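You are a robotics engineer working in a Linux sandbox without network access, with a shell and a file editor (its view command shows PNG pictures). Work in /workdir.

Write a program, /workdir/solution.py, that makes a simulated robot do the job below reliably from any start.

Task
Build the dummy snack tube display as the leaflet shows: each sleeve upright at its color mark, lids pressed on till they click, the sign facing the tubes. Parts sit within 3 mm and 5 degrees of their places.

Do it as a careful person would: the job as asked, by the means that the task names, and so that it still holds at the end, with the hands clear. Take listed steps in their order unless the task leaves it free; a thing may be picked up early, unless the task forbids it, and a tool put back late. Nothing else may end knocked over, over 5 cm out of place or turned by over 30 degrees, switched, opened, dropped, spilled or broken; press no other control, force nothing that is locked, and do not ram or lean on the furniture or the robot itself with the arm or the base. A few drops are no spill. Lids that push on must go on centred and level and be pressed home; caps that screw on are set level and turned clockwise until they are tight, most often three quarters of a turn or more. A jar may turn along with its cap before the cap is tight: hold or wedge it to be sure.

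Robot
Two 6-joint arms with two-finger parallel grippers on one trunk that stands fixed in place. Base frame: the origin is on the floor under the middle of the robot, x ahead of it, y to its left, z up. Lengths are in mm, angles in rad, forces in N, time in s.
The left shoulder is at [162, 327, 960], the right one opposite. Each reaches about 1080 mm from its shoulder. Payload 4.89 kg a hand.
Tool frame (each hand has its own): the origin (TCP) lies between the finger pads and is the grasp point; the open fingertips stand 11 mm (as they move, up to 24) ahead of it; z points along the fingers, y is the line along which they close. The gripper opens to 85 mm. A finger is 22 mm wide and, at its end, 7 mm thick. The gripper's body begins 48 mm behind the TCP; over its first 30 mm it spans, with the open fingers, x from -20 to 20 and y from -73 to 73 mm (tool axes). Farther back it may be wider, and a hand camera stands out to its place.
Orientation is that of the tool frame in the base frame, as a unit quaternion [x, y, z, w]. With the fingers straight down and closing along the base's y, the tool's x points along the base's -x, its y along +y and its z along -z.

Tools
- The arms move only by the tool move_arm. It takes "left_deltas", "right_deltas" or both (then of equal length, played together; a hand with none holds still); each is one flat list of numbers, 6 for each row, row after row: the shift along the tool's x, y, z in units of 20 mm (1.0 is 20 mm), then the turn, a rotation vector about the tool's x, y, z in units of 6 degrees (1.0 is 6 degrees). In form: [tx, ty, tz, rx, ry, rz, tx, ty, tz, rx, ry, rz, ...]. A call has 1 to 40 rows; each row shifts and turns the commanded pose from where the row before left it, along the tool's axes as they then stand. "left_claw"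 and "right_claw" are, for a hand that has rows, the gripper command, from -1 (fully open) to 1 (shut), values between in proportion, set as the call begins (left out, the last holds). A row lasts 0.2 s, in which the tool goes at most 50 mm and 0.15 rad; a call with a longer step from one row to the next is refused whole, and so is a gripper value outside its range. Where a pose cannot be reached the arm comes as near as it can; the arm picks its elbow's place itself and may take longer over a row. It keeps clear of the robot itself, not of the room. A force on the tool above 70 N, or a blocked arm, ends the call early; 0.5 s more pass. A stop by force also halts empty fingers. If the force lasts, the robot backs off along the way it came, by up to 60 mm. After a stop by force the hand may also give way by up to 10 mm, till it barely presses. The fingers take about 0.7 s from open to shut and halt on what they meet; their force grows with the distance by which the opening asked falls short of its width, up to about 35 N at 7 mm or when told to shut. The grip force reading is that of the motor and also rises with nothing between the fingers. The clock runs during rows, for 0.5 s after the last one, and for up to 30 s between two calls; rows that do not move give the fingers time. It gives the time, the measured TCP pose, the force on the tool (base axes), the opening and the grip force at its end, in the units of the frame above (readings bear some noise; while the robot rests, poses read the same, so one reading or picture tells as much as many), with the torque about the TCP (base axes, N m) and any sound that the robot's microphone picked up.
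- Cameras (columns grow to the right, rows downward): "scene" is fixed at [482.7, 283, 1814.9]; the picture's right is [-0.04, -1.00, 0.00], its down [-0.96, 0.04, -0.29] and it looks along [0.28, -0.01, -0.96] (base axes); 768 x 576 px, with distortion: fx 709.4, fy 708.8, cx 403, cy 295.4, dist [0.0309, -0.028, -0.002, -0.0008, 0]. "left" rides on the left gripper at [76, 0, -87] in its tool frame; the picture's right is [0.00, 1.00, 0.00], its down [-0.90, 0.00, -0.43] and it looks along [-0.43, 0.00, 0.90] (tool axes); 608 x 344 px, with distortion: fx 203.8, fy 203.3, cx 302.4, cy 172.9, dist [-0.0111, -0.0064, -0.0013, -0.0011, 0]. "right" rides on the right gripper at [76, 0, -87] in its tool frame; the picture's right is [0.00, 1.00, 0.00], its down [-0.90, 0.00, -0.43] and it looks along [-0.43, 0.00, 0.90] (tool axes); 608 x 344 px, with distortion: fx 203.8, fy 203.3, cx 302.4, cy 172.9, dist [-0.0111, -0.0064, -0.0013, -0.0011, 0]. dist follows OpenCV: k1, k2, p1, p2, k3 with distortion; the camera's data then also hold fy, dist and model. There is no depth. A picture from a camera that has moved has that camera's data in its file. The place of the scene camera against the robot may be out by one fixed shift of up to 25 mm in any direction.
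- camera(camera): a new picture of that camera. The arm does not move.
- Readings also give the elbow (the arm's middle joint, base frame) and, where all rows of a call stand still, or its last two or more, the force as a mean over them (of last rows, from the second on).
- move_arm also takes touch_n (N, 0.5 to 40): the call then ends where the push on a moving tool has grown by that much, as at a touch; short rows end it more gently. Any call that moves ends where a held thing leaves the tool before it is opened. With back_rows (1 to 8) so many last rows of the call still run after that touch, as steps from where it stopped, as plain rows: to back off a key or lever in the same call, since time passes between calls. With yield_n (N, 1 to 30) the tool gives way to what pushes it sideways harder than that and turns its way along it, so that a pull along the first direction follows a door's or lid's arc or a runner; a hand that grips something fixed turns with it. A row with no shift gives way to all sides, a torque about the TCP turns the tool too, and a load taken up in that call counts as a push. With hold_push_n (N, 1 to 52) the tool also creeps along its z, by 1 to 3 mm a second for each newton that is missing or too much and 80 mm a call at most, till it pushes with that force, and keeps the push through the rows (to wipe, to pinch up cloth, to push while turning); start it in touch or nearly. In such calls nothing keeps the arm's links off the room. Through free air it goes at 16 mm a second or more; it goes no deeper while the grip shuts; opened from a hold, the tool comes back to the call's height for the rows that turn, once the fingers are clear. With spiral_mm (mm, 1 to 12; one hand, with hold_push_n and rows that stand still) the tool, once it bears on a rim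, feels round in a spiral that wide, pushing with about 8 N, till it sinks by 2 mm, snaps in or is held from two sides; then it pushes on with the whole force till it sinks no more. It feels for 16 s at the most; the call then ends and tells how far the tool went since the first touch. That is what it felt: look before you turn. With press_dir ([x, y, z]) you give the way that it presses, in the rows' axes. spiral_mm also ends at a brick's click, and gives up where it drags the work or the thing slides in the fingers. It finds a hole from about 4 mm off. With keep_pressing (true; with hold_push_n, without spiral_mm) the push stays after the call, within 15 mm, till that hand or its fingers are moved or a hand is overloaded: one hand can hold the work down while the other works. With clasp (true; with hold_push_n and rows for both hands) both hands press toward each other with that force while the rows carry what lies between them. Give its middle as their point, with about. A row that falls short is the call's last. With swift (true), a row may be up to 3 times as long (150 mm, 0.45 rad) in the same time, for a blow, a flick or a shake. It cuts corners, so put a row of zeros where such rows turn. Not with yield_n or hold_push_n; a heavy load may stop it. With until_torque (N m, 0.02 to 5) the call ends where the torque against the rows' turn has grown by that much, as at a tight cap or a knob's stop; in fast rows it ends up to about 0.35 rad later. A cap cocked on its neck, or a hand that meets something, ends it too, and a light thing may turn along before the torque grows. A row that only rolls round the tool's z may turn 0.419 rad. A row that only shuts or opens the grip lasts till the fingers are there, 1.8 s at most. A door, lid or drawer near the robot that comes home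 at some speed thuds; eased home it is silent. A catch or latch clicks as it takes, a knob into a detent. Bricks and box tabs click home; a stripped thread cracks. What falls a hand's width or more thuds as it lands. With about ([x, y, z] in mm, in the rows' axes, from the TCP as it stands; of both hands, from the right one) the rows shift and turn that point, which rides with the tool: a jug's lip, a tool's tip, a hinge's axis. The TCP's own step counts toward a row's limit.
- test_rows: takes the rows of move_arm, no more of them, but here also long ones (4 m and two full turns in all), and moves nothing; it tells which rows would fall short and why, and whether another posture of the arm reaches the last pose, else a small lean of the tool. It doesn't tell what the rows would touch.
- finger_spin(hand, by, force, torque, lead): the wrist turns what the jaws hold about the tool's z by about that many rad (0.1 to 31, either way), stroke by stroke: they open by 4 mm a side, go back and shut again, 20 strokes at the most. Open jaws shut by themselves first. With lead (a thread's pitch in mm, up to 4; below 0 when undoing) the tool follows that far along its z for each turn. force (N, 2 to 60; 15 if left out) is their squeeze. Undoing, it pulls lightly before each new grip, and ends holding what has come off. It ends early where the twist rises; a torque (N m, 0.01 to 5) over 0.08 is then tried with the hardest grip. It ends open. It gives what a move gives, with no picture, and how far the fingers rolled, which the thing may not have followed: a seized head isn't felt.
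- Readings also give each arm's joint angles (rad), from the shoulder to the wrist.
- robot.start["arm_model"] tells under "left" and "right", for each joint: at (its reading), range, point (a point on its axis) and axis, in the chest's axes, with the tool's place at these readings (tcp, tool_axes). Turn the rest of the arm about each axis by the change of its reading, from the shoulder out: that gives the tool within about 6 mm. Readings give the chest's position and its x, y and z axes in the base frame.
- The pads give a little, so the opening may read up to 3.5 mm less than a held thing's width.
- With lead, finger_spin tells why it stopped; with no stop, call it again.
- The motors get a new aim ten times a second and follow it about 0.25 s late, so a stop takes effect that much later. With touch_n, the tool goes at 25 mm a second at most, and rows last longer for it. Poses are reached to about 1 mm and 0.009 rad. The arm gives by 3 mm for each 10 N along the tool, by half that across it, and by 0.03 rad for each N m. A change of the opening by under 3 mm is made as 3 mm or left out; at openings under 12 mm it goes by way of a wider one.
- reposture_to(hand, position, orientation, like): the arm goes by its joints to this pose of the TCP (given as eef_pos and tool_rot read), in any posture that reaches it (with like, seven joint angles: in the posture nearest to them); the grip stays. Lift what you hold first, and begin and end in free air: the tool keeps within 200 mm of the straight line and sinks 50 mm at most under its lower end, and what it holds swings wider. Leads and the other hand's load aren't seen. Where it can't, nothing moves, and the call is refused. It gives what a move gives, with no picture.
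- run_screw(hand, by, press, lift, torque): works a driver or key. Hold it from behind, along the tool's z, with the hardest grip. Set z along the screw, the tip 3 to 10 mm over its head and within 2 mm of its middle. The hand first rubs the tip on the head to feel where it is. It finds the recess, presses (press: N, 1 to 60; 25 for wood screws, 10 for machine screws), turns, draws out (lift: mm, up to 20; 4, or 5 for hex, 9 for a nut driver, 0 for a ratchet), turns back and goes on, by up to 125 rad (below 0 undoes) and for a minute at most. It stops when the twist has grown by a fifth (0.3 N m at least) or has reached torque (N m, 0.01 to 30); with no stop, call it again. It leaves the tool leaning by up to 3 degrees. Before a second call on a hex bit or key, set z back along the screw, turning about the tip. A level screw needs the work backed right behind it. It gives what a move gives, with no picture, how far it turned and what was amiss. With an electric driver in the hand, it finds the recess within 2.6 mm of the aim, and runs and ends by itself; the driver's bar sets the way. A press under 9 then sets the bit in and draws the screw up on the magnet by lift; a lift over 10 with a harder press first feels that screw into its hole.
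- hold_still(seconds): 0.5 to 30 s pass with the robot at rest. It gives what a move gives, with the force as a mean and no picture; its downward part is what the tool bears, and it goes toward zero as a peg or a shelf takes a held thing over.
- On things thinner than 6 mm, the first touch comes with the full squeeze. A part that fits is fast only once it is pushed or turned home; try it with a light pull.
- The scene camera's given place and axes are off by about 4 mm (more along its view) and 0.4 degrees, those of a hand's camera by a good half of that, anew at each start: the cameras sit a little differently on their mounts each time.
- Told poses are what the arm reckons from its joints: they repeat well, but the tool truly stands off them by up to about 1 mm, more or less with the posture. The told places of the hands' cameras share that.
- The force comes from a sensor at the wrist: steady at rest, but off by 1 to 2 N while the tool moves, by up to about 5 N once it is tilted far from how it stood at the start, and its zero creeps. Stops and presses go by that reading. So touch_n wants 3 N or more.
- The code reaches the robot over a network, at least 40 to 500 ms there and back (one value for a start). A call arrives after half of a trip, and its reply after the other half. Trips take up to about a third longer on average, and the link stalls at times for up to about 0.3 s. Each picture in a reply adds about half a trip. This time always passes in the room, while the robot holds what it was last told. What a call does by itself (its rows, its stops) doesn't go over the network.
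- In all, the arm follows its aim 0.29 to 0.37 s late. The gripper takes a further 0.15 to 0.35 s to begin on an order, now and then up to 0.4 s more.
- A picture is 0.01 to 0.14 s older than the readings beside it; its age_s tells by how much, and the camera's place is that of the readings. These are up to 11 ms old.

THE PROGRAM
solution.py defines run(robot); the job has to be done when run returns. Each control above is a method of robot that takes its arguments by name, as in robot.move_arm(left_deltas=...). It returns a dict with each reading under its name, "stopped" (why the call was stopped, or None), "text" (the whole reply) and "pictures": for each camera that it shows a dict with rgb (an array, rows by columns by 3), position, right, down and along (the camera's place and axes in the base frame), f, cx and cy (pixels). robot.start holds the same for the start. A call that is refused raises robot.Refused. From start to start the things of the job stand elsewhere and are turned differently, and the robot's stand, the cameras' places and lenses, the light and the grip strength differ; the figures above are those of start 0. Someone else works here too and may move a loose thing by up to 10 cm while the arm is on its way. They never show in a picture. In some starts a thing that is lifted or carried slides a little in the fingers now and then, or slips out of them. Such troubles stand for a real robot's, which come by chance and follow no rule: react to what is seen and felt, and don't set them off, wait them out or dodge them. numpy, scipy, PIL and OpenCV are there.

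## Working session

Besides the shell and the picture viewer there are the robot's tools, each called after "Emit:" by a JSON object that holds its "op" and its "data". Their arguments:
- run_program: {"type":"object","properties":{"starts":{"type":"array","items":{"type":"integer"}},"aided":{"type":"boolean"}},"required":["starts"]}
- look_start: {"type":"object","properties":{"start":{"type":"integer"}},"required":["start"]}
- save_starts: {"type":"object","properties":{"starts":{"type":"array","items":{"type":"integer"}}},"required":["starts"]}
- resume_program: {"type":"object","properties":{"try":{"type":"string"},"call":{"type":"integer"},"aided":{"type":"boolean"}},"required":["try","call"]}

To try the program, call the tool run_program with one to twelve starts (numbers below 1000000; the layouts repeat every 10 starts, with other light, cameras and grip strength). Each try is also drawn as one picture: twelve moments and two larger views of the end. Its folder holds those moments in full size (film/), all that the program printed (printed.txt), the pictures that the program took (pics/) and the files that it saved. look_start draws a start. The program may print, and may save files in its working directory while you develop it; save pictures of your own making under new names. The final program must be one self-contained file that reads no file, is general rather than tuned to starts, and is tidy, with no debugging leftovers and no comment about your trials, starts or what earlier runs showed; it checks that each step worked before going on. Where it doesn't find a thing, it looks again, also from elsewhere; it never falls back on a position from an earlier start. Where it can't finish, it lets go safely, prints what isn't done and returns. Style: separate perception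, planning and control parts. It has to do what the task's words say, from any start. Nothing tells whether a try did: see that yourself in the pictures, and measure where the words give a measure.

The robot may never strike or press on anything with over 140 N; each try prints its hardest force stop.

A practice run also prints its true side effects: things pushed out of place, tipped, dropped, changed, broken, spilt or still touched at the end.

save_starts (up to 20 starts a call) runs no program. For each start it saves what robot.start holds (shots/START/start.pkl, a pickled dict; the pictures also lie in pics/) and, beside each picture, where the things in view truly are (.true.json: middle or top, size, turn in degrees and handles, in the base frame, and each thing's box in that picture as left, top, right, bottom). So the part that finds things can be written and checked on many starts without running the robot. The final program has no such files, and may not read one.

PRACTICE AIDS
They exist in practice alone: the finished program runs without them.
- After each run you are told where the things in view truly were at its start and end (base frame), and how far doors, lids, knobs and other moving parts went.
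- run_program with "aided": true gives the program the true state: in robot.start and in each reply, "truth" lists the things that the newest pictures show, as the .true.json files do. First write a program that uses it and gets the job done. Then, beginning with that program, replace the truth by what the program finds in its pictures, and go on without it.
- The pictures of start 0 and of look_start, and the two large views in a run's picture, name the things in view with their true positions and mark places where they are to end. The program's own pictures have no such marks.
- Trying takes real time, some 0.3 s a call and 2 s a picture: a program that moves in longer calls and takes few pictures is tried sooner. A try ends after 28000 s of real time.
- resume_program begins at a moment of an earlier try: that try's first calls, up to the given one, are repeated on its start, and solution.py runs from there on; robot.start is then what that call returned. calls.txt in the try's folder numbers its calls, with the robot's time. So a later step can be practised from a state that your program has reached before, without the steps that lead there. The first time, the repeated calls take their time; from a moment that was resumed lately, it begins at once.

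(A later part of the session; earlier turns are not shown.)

```bash
cat /tmp/bash_jobs.1000/1edb767e0615/stdout | tail -40; cat /tmp/bash_jobs.1000/1edb767e0615/rc; cat /tmp/bash_jobs.1000/1edb767e0615/stderr | tail
```

```text
     40 ok
weight 120 out>25: 4  >50: 2 max 134 mean h 32 rows 17.6
core 120 out>25: 15  >50: 11 max 191 mean h 53 rows 22.5
sleeve 120 out>25: 11  >50: 8 max 144 mean h 74 rows 25.9
lid 122 out>25: 7  >50: 2 max 263 mean h 66 rows 25.4
sign 46 out>25: 10  >50: 6 max 205 mean h 67 rows 44.2cat: /tmp/bash_jobs.1000/1edb767e0615/rc: No such file or directory
```

```bash
cd /workdir/dev; ls; wc -l p*.py
```

```text
build.sh
carstat.py
dbg.py
e1.py
e2.py
e3.py
good_043.txt
lib.py
lib0.py
lint.py
logs.py
m1.py
mk_gone.py
mk_held.py
mk_locs.py
mk_sg.py
mont.py
old
p0_head.py
p1_see.py
p1_world.py
p2_plan.py
p3_ctl.py
p4_job.py
resume.py
sg.sh
show.sh
sub.py
sumry.sh
t2.py
t3.py
t_bore.py
t_cal.py
t_cal2.py
t_case.py
t_dims.py
t_fall.py
t_far.py
t_find.py
t_gap.py
t_gone.py
t_grip.py
t_hand.py
t_held.py
t_hs.py
t_hs2.py
t_kin.py
t_lay.py
t_lean.py
t_lean2.py
t_loc.py
t_locs.py
t_pdims.py
t_pink.py
t_plan.py
t_sg.py
t_sg2.py
t_sg_old.py
t_sgn.py
t_sl.py
t_srv.py
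t_st.py
t_syn1.py
t_synth.py
t_tmp.py
tmp
x_dent.py
x_drag.py
x_edge.py
x_fault.py
x_push.py
x_sag.py
x_sign.py
x_sign0.py
x_signonly.py
   264 p0_head.py
   504 p1_see.py
   579 p1_world.py
   748 p2_plan.py
   164 p3_ctl.py
   678 p4_job.py
  2937 total
```

```bash
ps aux | grep -E "t_synth|carstat" | head; cd /workdir/dev; grep -n "outside" p*.py
```

```text
agent    22117  0.0  0.0   4320  2648 ?        S    18:35   0:00 grep -E t_synth|carstat
p0_head.py:237:        """How far points lie outside of it."""
p1_world.py:145:    def outside(self, place):
p1_world.py:146:        """How far a place is outside of the span of those on which things have stood."""
p1_world.py:152:        places = np.array([place for place in self.ground(step) if self.outside(place) <= rim])
p1_world.py:225:        return 0.2 if math.dist(place[:2], self.last_seen[:2]) < 200 else -0.3 * (self.outside(place) > 230)
p2_plan.py:294:                outside = np.array([self.world.outside(pose) for pose in poses])
p2_plan.py:295:                dearness += np.clip((poses[:, 2] - lowest) / 35, 0, 3) + np.clip(outside / 5, 0, 15)
```

```bash
cd /workdir/dev; cat p0_head.py
```

```text
"""Builds the snack tube display: weights, cores, sleeves, lids, then the sign.

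The file has five parts: the model of the things, perception, planning, control and the job.
Lengths are in mm, angles in rad, forces in N, places in the robot's base frame.
"""
import collections
import itertools
import math
from dataclasses import dataclass, field, replace
from functools import cached_property, partial

import cv2
import numpy as np
from scipy.sparse.csgraph import dijkstra
from scipy.spatial.distance import cdist
from scipy.spatial.transform import Rotation

# ======================================================================================
# The things
# ======================================================================================

UP = np.array([0.0, 0.0, 1.0])
NOMINAL_TABLE_Z = 740.0
COLORS = ("green", "pink", "blue")

# The stand's x runs along it and its y from the marks to the slot. The sign is printed on its -y face.
BOXES = {"stand": (270.0, 120.0, 23.0), "sign": (200.0, 3.0, 180.0), "rest": (120.0, 56.0, 21.0),
         "leaflet": (420.0, 4.0, 297.0)}
STAND_HALF, STAND_HEIGHT = (135.0, 60.0), 23.0
POCKET_X, POCKET_Y, POCKET_DEPTH = (-87.0, 0.0, 87.0), -14.0, 5.0
MARK_HALF, MARK_Y = (26.0, 6.5), -53.5
SLOT_HALF, SLOT_Y, SLOT_DEPTH = (101.0, 1.9), 46.05, 17.0
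SIGN_HALF, SIGN_HEIGHT, SIGN_STRIPE = 100.0, 180.0, 6.0
SIGN_SAG = 28.0     # how far the held sign can slide down between the pads before it is lost
REST_HALF, REST_HEIGHT, REST_FLOOR = (60.0, 28.0), 21.0, 5.0
LEAFLET_LEAN = math.radians(30)

DISC_HEIGHT, KNOB_RADIUS, KNOB_TOP_RADIUS = 9.5, 11.0, 9.4
CORE_TOP_RADIUS, CORE_TAPER, CORE_BORE = 21.8, 2.5, 11.5
SLEEVE_BORE, SLEEVE_BAND = 24.3, 6.5


@dataclass(frozen=True)
class Shape:
    """A round part: its size, where and how hard it is gripped, and how it joins the display."""
    radius: float
    height: float
    grip_width: float
    tip_height: float       # of the fingertips over the part's foot
    squeeze: float          # how far the opening asked falls short of the width
    seat: float             # of its foot over the pocket's floor, once it is home
    entry: float            # the same, where it first meets what it goes on
    sag: float = 0.0        # how far it can slide down between the pads and still be held


SHAPES = {
    "weight": Shape(27.0, 29.0, 22.0, 12.0, 22.0, 0.0, POCKET_DEPTH),
    "core": Shape(24.0, 82.5, 48.0, 52.0, 20.0, DISC_HEIGHT, 29.0, 20.0),
    "sleeve": Shape(27.0, 86.0, 54.0, 56.0, 4.0, DISC_HEIGHT, DISC_HEIGHT + 82.5, 20.0),
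    "lid": Shape(29.35, 14.5, 59.0, 2.0, 7.0, DISC_HEIGHT + 74.0, DISC_HEIGHT + 86.0),
}
DISC = Shape(27.0, DISC_HEIGHT, 54.0, -3.0, 20.0, 0.0, 0.0)      # by which an overturned weight is gripped
FALLEN_TILTS = {"weight": (2.27, np.pi), "core": (np.pi / 2,), "sleeve": (np.pi / 2,), "lid": ()}


def wrap(angle):
    return (angle + np.pi) % (2 * np.pi) - np.pi


def unit(v):
    return v / np.maximum(np.linalg.norm(v, axis=-1, keepdims=True), 1e-9)


def heading(angle):
    return np.array([math.cos(angle), math.sin(angle), 0.0])


def turn_z(angle):
    c, s = math.cos(angle), math.sin(angle)
    return np.array([[c, -s, 0.0], [s, c, 0.0], [0.0, 0.0, 1.0]])


def turn(vector):
    return Rotation.from_rotvec(vector).as_matrix()


@dataclass(frozen=True, eq=False)
class Frame:
    """A place and its axes (the columns of R)."""
    p: np.ndarray
    R: np.ndarray = field(default_factory=lambda: np.eye(3))

    def __matmul__(self, other):
        axes = self.R @ other.R     # squared up, as rounding errors would grow from fit to fit
        return Frame(self.p + self.R @ other.p, 1.5 * axes - 0.5 * axes @ axes.T @ axes)

    def inverse(self):
        return Frame(-self.R.T @ self.p, self.R.T)

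    def to_world(self, points):
        return np.asarray(points, float) @ self.R.T + self.p

    def to_local(self, points):
        return (np.asarray(points, float) - self.p) @ self.R

    def shifted(self, by):
        return Frame(self.p + by, self.R)

    def turned(self, vector, about):
        """Turned by a rotation vector in the base's axes about a point."""
        spin = turn(vector)
        return Frame(about + spin @ (self.p - about), spin @ self.R)

    def carry(self, balls):
        """Balls (x, y, z, radius) given in this frame, in the base's."""
        return np.c_[self.to_world(balls[:, :3]), balls[:, 3]]

    @property
    def yaw(self):
        return math.atan2(self.R[1, 0], self.R[0, 0])

    @property
    def tilt(self):
        return math.acos(np.clip(self.R[2, 2], -1, 1))


ORIGIN = Frame(np.zeros(3))


def angle_between(a, b):
    return Rotation.from_matrix(a.R.T @ b.R).magnitude()


def standing(x, y, z, yaw=0.0):
    return Frame(np.array([x, y, z], float), turn_z(yaw))


def upside_down(height):
    """The frame of a thing of this height, turned over in its place, in its own."""
    return Frame(height * UP, np.diag([1.0, -1.0, -1.0]))


def axes_along(directions):
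    """Axes with these z and a level x."""
    z = unit(directions)
    x = unit(np.cross(z, UP) + [1e-7, 0, 0])
    return np.stack([x, np.cross(z, x), z], -1)


def grid(*axes):
    return np.stack(np.meshgrid(*axes, indexing="ij"), -1).reshape(-1, len(axes)).astype(float)


# In the tool frame: the hand's camera and the middle of the shut pads.
HAND_CAMERA = Frame(np.array([75.7, 0.0, -87.0]), turn([0, -0.4453, 0]) @ turn_z(np.pi / 2))
PAD = np.array([0.0, 0.0, 9.0])


def fingertip_reach(opening):
    """How far the fingertips stand ahead of the TCP; they swing on a parallel linkage."""
    return math.sqrt(57.5 ** 2 - (opening / 2 - 5.7) ** 2) - 33.0


def between_pads(grip):
    """The sign's frame in the tool's, once the fingers have pressed it flat between them."""
    normal = grip.R[:, 1]
    flat = turn(np.cross(normal, [0, np.sign(normal[1]), 0])) @ grip.R
    return Frame(PAD - flat @ (grip.to_local(PAD) * [1, 0, 1]), flat)


def hand_balls(opening):
    """The hand as balls (x, y, z, radius) in the tool frame."""
    half, tip = opening / 2, fingertip_reach(opening)
    balls = []
    for side in (-1, 1):
        for x in (-7.0, 0.0, 7.0):
            balls += [(x, side * (half + 3.7), tip - back, 4.0) for back in (4, 11, 18, 26)]
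        balls += [(x, side * (half + 7.5), tip - 16, 4.5) for x in (-6.0, 6.0)]
        for x in (-6.0, 6.0):
            balls += [(x, side * (half + 8), tip - 27, 7.5), (x, side * (half + 10), tip - 40, 9.5),
                      (x, side * (half + 22), tip - 51, 9.5)]
        for share in (0.3, 0.65, 1.0):
            z = (tip - 51) * (1 - share) - 84 * share
            balls += [(x, side * ((half + 22) * (1 - share) + 52 * share), z, 12.0) for x in (-8.0, 8.0)]
        balls += [(x, side * (half + 7), tip - 45, 7.5) for x in (-12.0, 12.0)]
        balls += [(x, side * (half / 2 + 10), (tip - 105) / 2, 9.0) for x in (-11.0, 11.0)]
        balls += [(x, side * 10, -62.0, 13.0) for x in (-8.0, 8.0)] + [(0.0, side * 22, -82.0, 22.0)]
    balls += [(0.0, 0.0, -105.0, 41.0), (0.0, 0.0, -140.0, 46.0)]
    balls += [(82.0, 0.0, -97.0, 22.0), (55.0, 0.0, -112.0, 12.0)]
    balls += [(-48.0, y, z, 22.0) for y in (-15.0, 15.0) for z in (-112.0, -132.0)]
    return np.array(balls)


@dataclass(eq=False)
class Thing:
    """Something on the table. Its frame's origin is the middle of its foot."""
    kind: str
    frame: Frame
    error: float = 30.0     # how well its place is known
    sure: bool = True       # false while it may have been moved or have fallen
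    votes: np.ndarray = field(default_factory=lambda: np.zeros(len(COLORS)))

    @property
    def color(self):
        """A sleeve's colour, once enough of its side has been seen."""
        return COLORS[self.votes.argmax()] if self.votes.max() > 5 + 0.7 * self.votes.sum() else None

    @property
    def upright(self):
        return self.frame.tilt < 0.1

    @property
    def half(self):
        """Half of its size along its own axes."""
        if self.kind in SHAPES:
            shape = SHAPES[self.kind]
            return np.array([shape.radius, shape.radius, shape.height / 2])
        return np.array(BOXES[self.kind]) / 2

    @property
    def centre(self):
        return self.frame.to_world(self.half[2] * UP)

    def surface(self):
        """Points that span its hull."""
        if self.kind in SHAPES:
            angles = np.arange(20) * np.pi / 10
            ring = np.stack([np.cos(angles), np.sin(angles), 0 * angles], 1)
            levels = [(self.half[0], 0.0), (self.half[0], 2 * self.half[2])]
            if self.kind == "weight":
                levels[1:] = [(self.half[0], DISC_HEIGHT), (KNOB_RADIUS, 2 * self.half[2])]
            return self.frame.to_world(np.vstack([radius * ring + z * UP for radius, z in levels]))
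        shares = np.linspace(-1, 1, 7)
        return self.frame.to_world(grid(shares, (-1, 1), shares + 1) * self.half)

    def distance(self, points):
        """How far points lie outside of it."""
        local = self.frame.to_local(points)
        if self.kind not in SHAPES:
            gaps = [np.abs(local - self.half[2] * UP) - self.half]
        else:
            across, pieces = np.hypot(local[..., 0], local[..., 1]), [(self.half[0], self.half[2])]
            if self.kind == "weight":
                pieces = [(self.half[0], DISC_HEIGHT / 2), (KNOB_RADIUS, self.half[2])]
            gaps = [np.stack([across - radius, np.abs(local[..., 2] - half) - half], -1) for radius, half in pieces]
        return np.minimum.reduce([np.linalg.norm(np.maximum(gap, 0), axis=-1) + np.minimum(gap.max(-1), 0)
                                  for gap in gaps])


def resting(kind, place, yaw=0.0, tilt=0.0):
    """The frame of a thing that rests with its middle over a place, its top tilted toward its +y."""
    thing = Thing(kind, Frame(np.zeros(3), turn_z(yaw) @ turn([-tilt, 0, 0])))
    return thing.frame.shifted(place - np.r_[thing.centre[:2], thing.surface()[:, 2].min()])


def leaning(kind, stand):
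    """The frames in which a round part may rest on the table and lean on one of the stand's sides."""
    wall = grid([0], np.arange(-70, 70), np.linspace(0, STAND_HEIGHT, 12))
    for tilt in np.radians(np.arange(-165, 166, 10)):
        part = Thing(kind, resting(kind, np.zeros(3), 0.0, tilt))
        touch = wall[part.distance(wall) < 0.5, 1].min()
        for quarter, (along, across) in enumerate([STAND_HALF, STAND_HALF[::-1]] * 2):
            side = stand.frame @ standing(0, 0, 0, quarter * np.pi / 2)
            yield from (side @ part.frame.shifted((x, across - touch, 0)) for x in np.arange(-along, along + 1, 5))
```

```bash
cd /workdir/dev; sed -n 1,400p p2_plan.py
```

```text
# ======================================================================================
# Planning
# ======================================================================================

FLIP = np.diag([-1.0, 1.0, -1.0])


def tool_frames(poses):
    """Places and axes for rows of (x, y, z, yaw, lean, roll).

    With all angles zero the fingers point down and the hand's camera looks along +x. The lean
    is about the closing line: above zero it lowers the camera, below zero it raises it.
    """
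    poses = np.atleast_2d(poses)
    axes = Rotation.from_euler("ZYX", poses[:, 3:] * [1, -1, 1]).as_matrix() @ FLIP
    return poses[:, :3], axes


def tool_frame(place, yaw, lean=0.0, roll=0.0):
    places, axes = tool_frames(np.r_[place, yaw, lean, roll])
    return Frame(places[0], axes[0])


def tool_pose(frame):
    axes = frame.R @ FLIP
    return np.r_[frame.p, math.atan2(axes[1, 0], axes[0, 0]), math.asin(np.clip(axes[2, 0], -1, 1)),
                 math.atan2(axes[2, 1], axes[2, 2])]


LINK_RADII = np.array([50.0, 66.0, 66.0, 66.0, 50.0, 50.0, 50.0, 75.0])
PARKING_BEARINGS = (0.6, 0.9, 0.1)      # the later ones uncover other parts of the table


class Arm:
    """Kinematics of one arm in its elbow-up posture; the left arm mirrors the right one."""

    def __init__(self, name, start):
        model = start["arm_model"][name]
        point, axis = np.array(model["point"]), np.array(model["axis"])
        across = axis[1]
        wrist = point[6] + axis[6] * ((point[5] - point[6]) @ axis[6])

        def span(a, b):
            return np.linalg.norm(b - a - across * ((b - a) @ across))

        self.name = name
        self.mount = np.array(start["chest position"]) + point[0]
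        self.mirror = np.array([1.0, -np.sign(point[0][1]), 1.0])
        self.upper, self.fore = span(point[1], point[3]), span(point[3], point[4])
        self.longest = self.upper + self.fore - 4.0
        self.offset = abs((wrist - point[0]) @ across)
        self.link = np.linalg.norm(wrist - point[5])
        self.tool = np.linalg.norm(np.array(model["tcp"]) - wrist)
        self.roll_limit = model["range"][6][1]

    def solve(self, places, axes):
        """For each pose: the reach to spare (mm; below zero it fails), the last joint, the links."""
        z, x = axes[:, :, 2] * self.mirror, axes[:, :, 0] * self.mirror
        wrist = (places - self.mount) * self.mirror - self.tool * z
        far = np.maximum(np.hypot(wrist[:, 0], wrist[:, 1]), self.offset + 1)
        swing = np.arctan2(wrist[:, 1], wrist[:, 0]) - np.arcsin(self.offset / far)
        out = np.stack([np.cos(swing), np.sin(swing), 0 * swing], 1)
        across = np.cross(UP, out)
        link = unit(np.cross(z, across))
        knee = wrist - self.link * link
        hinge = knee - self.offset * across
        r, h = (hinge * out).sum(1), hinge[:, 2]
        span = np.hypot(r, h)
        bend = np.arccos(np.clip((span ** 2 + self.upper ** 2 - self.fore ** 2) / (2 * span * self.upper), -1, 1))
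        rise = np.arctan2(h, r) + bend
        elbow = self.upper * (np.cos(rise)[:, None] * out + np.sin(rise)[:, None] * UP)
        roll = np.arctan2(-(np.cross(z, link) * x).sum(1), -(link * x).sum(1))
        spare = np.minimum.reduce([
            self.longest - span, span - 230.0, r - 120.0,
            150 * (self.roll_limit - 0.02 - np.abs(roll)),
            500 * (0.85 - np.abs((z * across).sum(1))),
            500 * (1.3 - np.abs(swing))])
        links = np.stack([wrist + 55 * z, wrist, knee, hinge, 0.75 * hinge + 0.25 * elbow,
                          0.5 * (hinge + elbow), 0.25 * hinge + 0.75 * elbow, elbow], 1)
        return spare, roll, links * self.mirror + self.mount

    def body(self, tool, opening):
        """The arm and its hand as balls in the base frame."""
        links = np.vstack([self.solve(tool.p[None], tool.R[None])[2][0], self.mount])
        along = np.linspace(0, len(links) - 1, 41)
        columns = [np.interp(along, np.arange(len(links)), column) for column in (*links.T, np.r_[LINK_RADII, 70.0])]
        return np.vstack([np.stack(columns, 1), tool.carry(hand_balls(opening))])

    def parked(self, bearing=PARKING_BEARINGS[0]):
        """A tool frame high and near the mount, swung outward by the bearing."""
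        return tool_frame(self.mount + 380 * heading(-bearing * self.mirror[1]) + 140 * UP, 0.0)

    def bearing(self, place):
        return math.atan2(place[1] - self.mount[1], place[0] - self.mount[0])

    def to_polar(self, pose):
        """(distance, bearing, z, yaw, lean, roll) about the mount, the yaw as the wrist can reach it."""
        distance, bearing = math.dist(pose[:2], self.mount[:2]), self.bearing(pose)
        roll = self.solve(*tool_frames(pose))[1][0]
        middle = bearing - self.mirror[1] * roll
        return np.r_[distance, bearing, pose[2], middle + wrap(pose[3] - middle), pose[4:]]

    def from_polar(self, polar):
        poses = np.array(np.atleast_2d(polar), float)
        distance, bearing = poses[:, 0].copy(), poses[:, 1].copy()
        poses[:, 0] = self.mount[0] + distance * np.cos(bearing)
        poses[:, 1] = self.mount[1] + distance * np.sin(bearing)
        return poses


def part_balls(kind):
    """A part as balls in its own frame; the sign with room to slide down."""
    if kind == "sign":
        points = np.r_[grid(np.linspace(-96, 96, 13), [0], (4 - SIGN_SAG, 4)),
                       grid(np.linspace(-96, 96, 7), [0], (35, 70, 105, 140, 176))]
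        return np.c_[points, np.full(len(points), 4.0)]
    shape = SHAPES[kind]
    levels = np.linspace(5, shape.height - 5, 4) if shape.height > 40 else [5.0]
    points = [(shape.radius - 5) * heading(angle) + z * UP for angle in np.arange(10) * np.pi / 5 for z in levels]
    return np.c_[points + [5 * UP], np.full(len(points) + 1, 5.5)]


@dataclass(eq=False)
class Body:
    """Balls (x, y, z, radius) in the base frame that are in an arm's way."""
    balls: np.ndarray

    def surface(self):
        return np.r_[self.balls[:, :3] - self.balls[:, 3:], self.balls[:, :3] + self.balls[:, 3:]]

    def distance(self, points):
        """With some room to spare, as the robot keeps its arms well apart."""
        return (cdist(points, self.balls[:, :3]) - 1.4 * self.balls[:, 3]).min(1) - 5.0


FAR = 45.0          # gaps beyond this are not told apart
YAWS = np.radians(np.arange(0, 360, 10))
CAMERA_AIM = unit(np.array([-0.25, 0.0, 0.97]))     # the middle of what the fingers leave free


def arches(a, b):
    """Ways between two polar poses that go up, across and down; the later ones turn the hand near the mount."""
    for distance, z in itertools.product((None, 520.0, 400.0), max(a[2], b[2]) + np.arange(50, 260, 40)):
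        rise, fall = ([end, np.r_[end[:2], z, end[3:]]] + [np.r_[distance, end[1], z, end[3], 0, 0]] * bool(distance)
                      for end in (a, b))
        yield rise + fall[::-1]


def cheapest_route(points, costs, passable):
    """The points on a route from the first to the second. Only the legs of the likeliest routes are checked."""
    checked = np.zeros(costs.shape, bool)
    for _ in range(300):
        before = dijkstra(costs, indices=1, return_predecessors=True)[1]
        if before[0] < 0:
            break
        route = [0]
        while route[-1] != 1:
            route.append(before[route[-1]])
        for i, j in zip(route, route[1:]):
            if not checked[i, j] and not passable(points[[i, j]]):
                costs[i, j] = costs[j, i] = 0
                break
            checked[i, j] = checked[j, i] = True
        else:
            return list(points[route])
    return None


class Planner:
    """Checks poses and finds ways for one arm among obstacles. From a step's third attempt on, its choices vary."""

    def __init__(self, arm, world, obstacles, attempt=0):
        self.arm, self.world, self.attempt = arm, world, attempt
        self.obstacles = {thing: (thing.surface().min(0), thing.surface().max(0)) for thing in obstacles}
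        self.random = np.random.default_rng(attempt)

    def without(self, *things):
        return Planner(self.arm, self.world, [thing for thing in self.obstacles if thing not in things], self.attempt)

    def alone(self):
        """For where the other arm will be gone by then."""
        return self.without(*(body for body in self.obstacles if isinstance(body, Body)))

    def whim(self, count):
        return np.clip(self.attempt - 1, 0, 3) * self.random.random(count)

    def check(self, places, axes, balls):
        """For each pose: the reach to spare, the least gap to any thing, and each ball's height over the table."""
        spare, _, links = self.arm.solve(places, axes)
        centres = np.concatenate([np.einsum("nij,bj->nbi", axes, balls[:, :3]) + places[:, None], links], 1)
        radii = np.broadcast_to(np.r_[balls[:, 3], LINK_RADII], centres.shape[:2])
        heights = centres[..., 2] - radii - self.world.table_z
        low, high = centres - (radii + FAR)[..., None], centres + (radii + FAR)[..., None]
        least, most = low.min((0, 1)), high.max((0, 1))
        gaps = np.full(radii.shape, FAR)
        for thing, (thing_low, thing_high) in self.obstacles.items():
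            if (least < thing_high).all() and (most > thing_low).all():
                near = ((low < thing_high) & (high > thing_low)).all(-1)
                gaps[near] = np.minimum(gaps[near], thing.distance(centres[near]) - radii[near])
        return spare, gaps.min(1), heights

    def rate(self, choices, balls):
        """For each choice, a list of tool frames: the least reach to spare and the least gap.

        The fingertips may come down to the table.
        """
        frames = list(itertools.chain(*choices))
        spare, gaps, heights = self.check(np.array([f.p for f in frames]), np.array([f.R for f in frames]), balls)
        heights[:, :len(balls)] += 12.0 * (balls[:, 3] <= 4)
        gaps = np.minimum(gaps, heights.min(1))
        return spare.reshape(len(choices), -1).min(1), gaps.reshape(len(choices), -1).min(1)

    def sees(self, eye, target):
        """Whether nothing stands between a place and the surroundings of a target."""
        line = np.linspace(eye, target + 45 * unit(eye - target), 40)
        return all(thing.distance(line).min() > 6 for thing in self.obstacles)

    def _sample(self, corners, step):
        """Poses along polar corners; each corner comes twice, so that the arm does not cut it."""
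        pieces = []
        for a, b in zip(corners, corners[1:]):
            change = np.abs(b - a)
            length = np.linalg.norm([change[0], change[1] * max(a[0], b[0]), change[2]])
            count = max(1, math.ceil(max(length / step, np.linalg.norm(change[3:]) / min(0.125, step / 200))))
            pieces.append(np.linspace(a, b, count + 1))
        return self.arm.from_polar(self._within_reach(np.vstack(pieces)))

    def _within_reach(self, polar):
        """Draws polar poses in toward the mount as far as the arm's length asks."""
        polar = np.array(polar)
        for _ in range(4):
            links = self.arm.solve(*tool_frames(self.arm.from_polar(polar)))[2]
            beyond = np.linalg.norm(links[:, 3] - self.arm.mount, axis=1) - self.arm.longest
            if beyond.max() <= -0.2:
                break
            polar[:, 0] -= np.where(beyond > -0.2, 1.1 * (beyond + 0.5), 0)
        return polar

    def _waypoints(self, a, b, lowest):
        """Polar poses through which a way from a to b may lead."""
        random = np.random.default_rng(self.attempt)
        top = max(a[2], b[2])
        points = []
        for end in (a, b):
            for z in {a[2], b[2], top + 30, top + 70, top + 130, top + 200}:
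                points += [np.r_[distance, end[1], z, turned[3:]] for turned in (a, b)
                           for distance in (end[0], end[0] - 130, 470.0)]
        for share in random.uniform(-0.1, 1.1, 260):
            point = a + share * (b - a)
            point[3:] = (a + np.clip(share + random.normal(0, 0.3), 0, 1) * (b - a))[3:]
            point[:2] += random.normal(0, (90, 0.12))
            point[2] = random.choice([lowest, lowest + 24, random.uniform(lowest, top + 120)])
            point[3] += random.normal(0, 0.25)
            point[4] *= random.choice([1.0, 1.0, 0.5, 0.0])
            points.append(point)
        return self._within_reach(points)

    def way(self, start, goal, balls, margin, floor, keep_low=False):
        """Polar corners of a free way between two tool frames, or None.

        The floor is the height over the table that the balls keep, or that each of them keeps. With keep_low
        the way rather leads round things than over them, and stays over the table, so that a part that slips
        out has not far to fall.
        """
        a, b = self.arm.to_polar(tool_pose(start)), self.arm.to_polar(tool_pose(goal))
        ends = np.array([start.p, goal.p])
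        floors = np.r_[np.broadcast_to(floor, len(balls)), np.full(len(LINK_RADII), np.max(floor))]
        end_spare, end_gaps, end_heights = self.check(ends, np.array([start.R, goal.R]), balls)
        end_heights = (end_heights - floors).min(1)

        def free(poses):
            places, axes = tool_frames(poses)
            spare, gaps, heights = self.check(places, axes, balls)
            away = np.linalg.norm(places[:, None] - ends, axis=-1)
            return ((spare >= np.minimum(0, (end_spare - 0.5 + 0.1 * away).min(1)))
                    & (gaps >= np.minimum(margin, (end_gaps - 1 + 0.2 * away).min(1)))
                    & ((heights - floors).min(1) >= np.minimum(0, (end_heights - 1 + 0.5 * away).min(1))))

        def passable(corners):
            poses = self._sample(corners, 12.0)
            return free(poses).all() and np.abs(np.diff(self.arm.solve(*tool_frames(poses))[1])).max() < 1

        if not keep_low and passable([a, b]):
            return [a, b]
        lowest = (ends[:, 2] - end_heights).max() + 4
        points = self._waypoints(a, b, lowest)
        points = np.vstack([a, b, points[free(self.arm.from_polar(points))]])

        def lengths(some):
            poses = self.arm.from_polar(some) * [1, 1, 1, 90, 120, 120]
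            dearness = np.ones(len(poses))
            if keep_low:
                outside = np.array([self.world.outside(pose) for pose in poses])
                dearness += np.clip((poses[:, 2] - lowest) / 35, 0, 3) + np.clip(outside / 5, 0, 15)
            return cdist(poses, poses) * (dearness[:, None] + dearness) / 2

        short_legs = cheapest_route(points, lengths(points) ** 2 + 3000, passable)
        if short_legs:
            points = np.array([a, b] + short_legs[1:-1])
            return cheapest_route(points, lengths(points) + 25, passable) or short_legs
        return next(filter(passable, arches(a, b)), None)

    def frames_along(self, corners, step):
        return [Frame(p, R) for p, R in zip(*tool_frames(self._sample(corners, step)))][1:]

    def viewpoints(self, target, distance, cost, margin):
        """The three cheapest tool frames from which the hand's camera has a free view of a target."""
        angles = grid(YAWS, np.arange(-5, 5) * 0.2, [0])
        axes = tool_frames(np.c_[np.zeros_like(angles), angles])[1]
        places = target - axes @ (HAND_CAMERA.p + distance * CAMERA_AIM)
        spare, gaps, heights = self.check(places, axes, hand_balls(85.0))
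        good = np.flatnonzero((spare > 12) & (gaps >= margin) & (heights.min(1) > self.world.headroom()))
        costs = [cost(*angles[i, :2], axes[i] @ CAMERA_AIM) for i in good] + 0.3 * self.whim(len(good))
        tools = (Frame(places[i], axes[i]) for i in good[costs.argsort()])
        return list(itertools.islice((tool for tool in tools if self.sees(tool.to_world(HAND_CAMERA.p), target)), 3))

    def costs(self, choices, balls, least_gap):
        """What each choice of tool frames costs for being tight or far; infinite where it can't be done."""
        costs = np.full(len(choices), np.inf)
        downward = [i for i, (tool, *_) in enumerate(choices) if tool.R[2, 2] < -0.2 and abs(tool.R[2, 1]) < 0.5]
        if downward:
            spare, gaps = self.rate([choices[i] for i in downward], balls)
            tightness = 2.0 * np.maximum(least_gap + 9 - gaps, 0) + 0.3 * (FAR - gaps) + 0.8 * np.maximum(14 - spare, 0)
            costs[downward] = np.where((spare > 1) & (gaps > least_gap), tightness, np.inf)
        return costs + 12 * self.whim(len(costs))


def posed_like(yaw, lean=0.0):
    """The cost of a viewpoint that should have this yaw and lean."""
    return lambda its_yaw, its_lean, _: abs(wrap(its_yaw - yaw)) + 3 * abs(its_lean - lean)


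def looking_along(yaw, *directions):
    """The cost of a viewpoint that should look one of these ways, with the hand not far from this yaw."""
    return lambda its_yaw, its_lean, aim: (np.linalg.norm(aim - unit(np.array(directions)), axis=1).min()
                                           + 0.15 * abs(its_lean) + 0.06 * abs(wrap(its_yaw - yaw)))


def blind_spots(world, view):
    """The middles of the widest free patches of the table that a view doesn't show."""
    places, things, spots = world.work_area(20.0, 130.0) + 15 * UP, world.things([world.leaflet]), []
    free = np.min([thing.distance(places) for thing in world.things()], axis=0) > 30
    places = places[free & ~view.unhidden(view.frame.to_local(places), view.depth_of(things))]
    while len(places) and len(spots) < 3:
        spots.append(places[(cdist(places, places) < 70).sum(1).argmax()])
        places = places[np.linalg.norm(places - spots[-1], axis=1) > 150]
    return spots


def search_targets(world, scene):
    """Places for a hand's camera to look at, each with a turn of the hand.

    First comes where a thing was last seen, then what is hidden in the scene's view, then the rest of the table.
    """
    middle = world.stand.frame.p
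    last = [] if world.last_seen is None else [np.r_[world.last_seen[:2], world.table_z]]
    others = sorted(middle + grid((-110, 130), (-480, -240, 0, 240, 480), [0]),
                    key=lambda place: math.dist(place, (last + [middle])[0]))
    return [*itertools.product(last + blind_spots(world, scene), (0.0, 1.2, -1.2)), *itertools.product(others, [0.0])]


# ---- moving things

LIFT = 20.0
HOVER = 11.0        # over the height at which a thing meets its place
LEAN_COSTS = {0: 0, -12: 6, 12: 9, -20: 12, 20: 14, -28: 20, 28: 22, -35: 28, 35: 30, -42: 36, 42: 38}
WAYS_TO_LEAVE = {"core": [(0, 0), (20, 0), (90, 0)], "sleeve": [(0, 0), (20, 0), (90, 0)],    # tilt (degrees), height
                 "weight": [(0, 0), (30, 0), (45, 0), (60, 0), (130, 0)],
                 "lid": [(0, 0), (30, 0), (60, 0), (60, 12), (60, 24), (55, 36), (180, 0)]}
DRAG = 42.0
STEEP_LEAN_COSTS = {-50: 40, 50: 41, -58: 43, 58: 44, -65: 46, 65: 47, -72: 49, 72: 50, -80: 52, 80: 53}


@dataclass
class Grasp:
    """The tool's frame in that of a thing, the width that the fingers meet there and their squeeze."""
    frame: Frame
    width: float
    squeeze: float
    cost: float = 0.0


@dataclass
class Move:
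    """How one hand takes a thing, and the tool's frame once the thing is over its goal."""
    thing: Thing
    grasp: Grasp
    opening: float
    hover: Frame
    cost: float

    @property
    def pick(self):
        return self.thing.frame @ self.grasp.frame


def backed(tool, distance):
    return tool.shifted(-distance * tool.R[:, 2])
```

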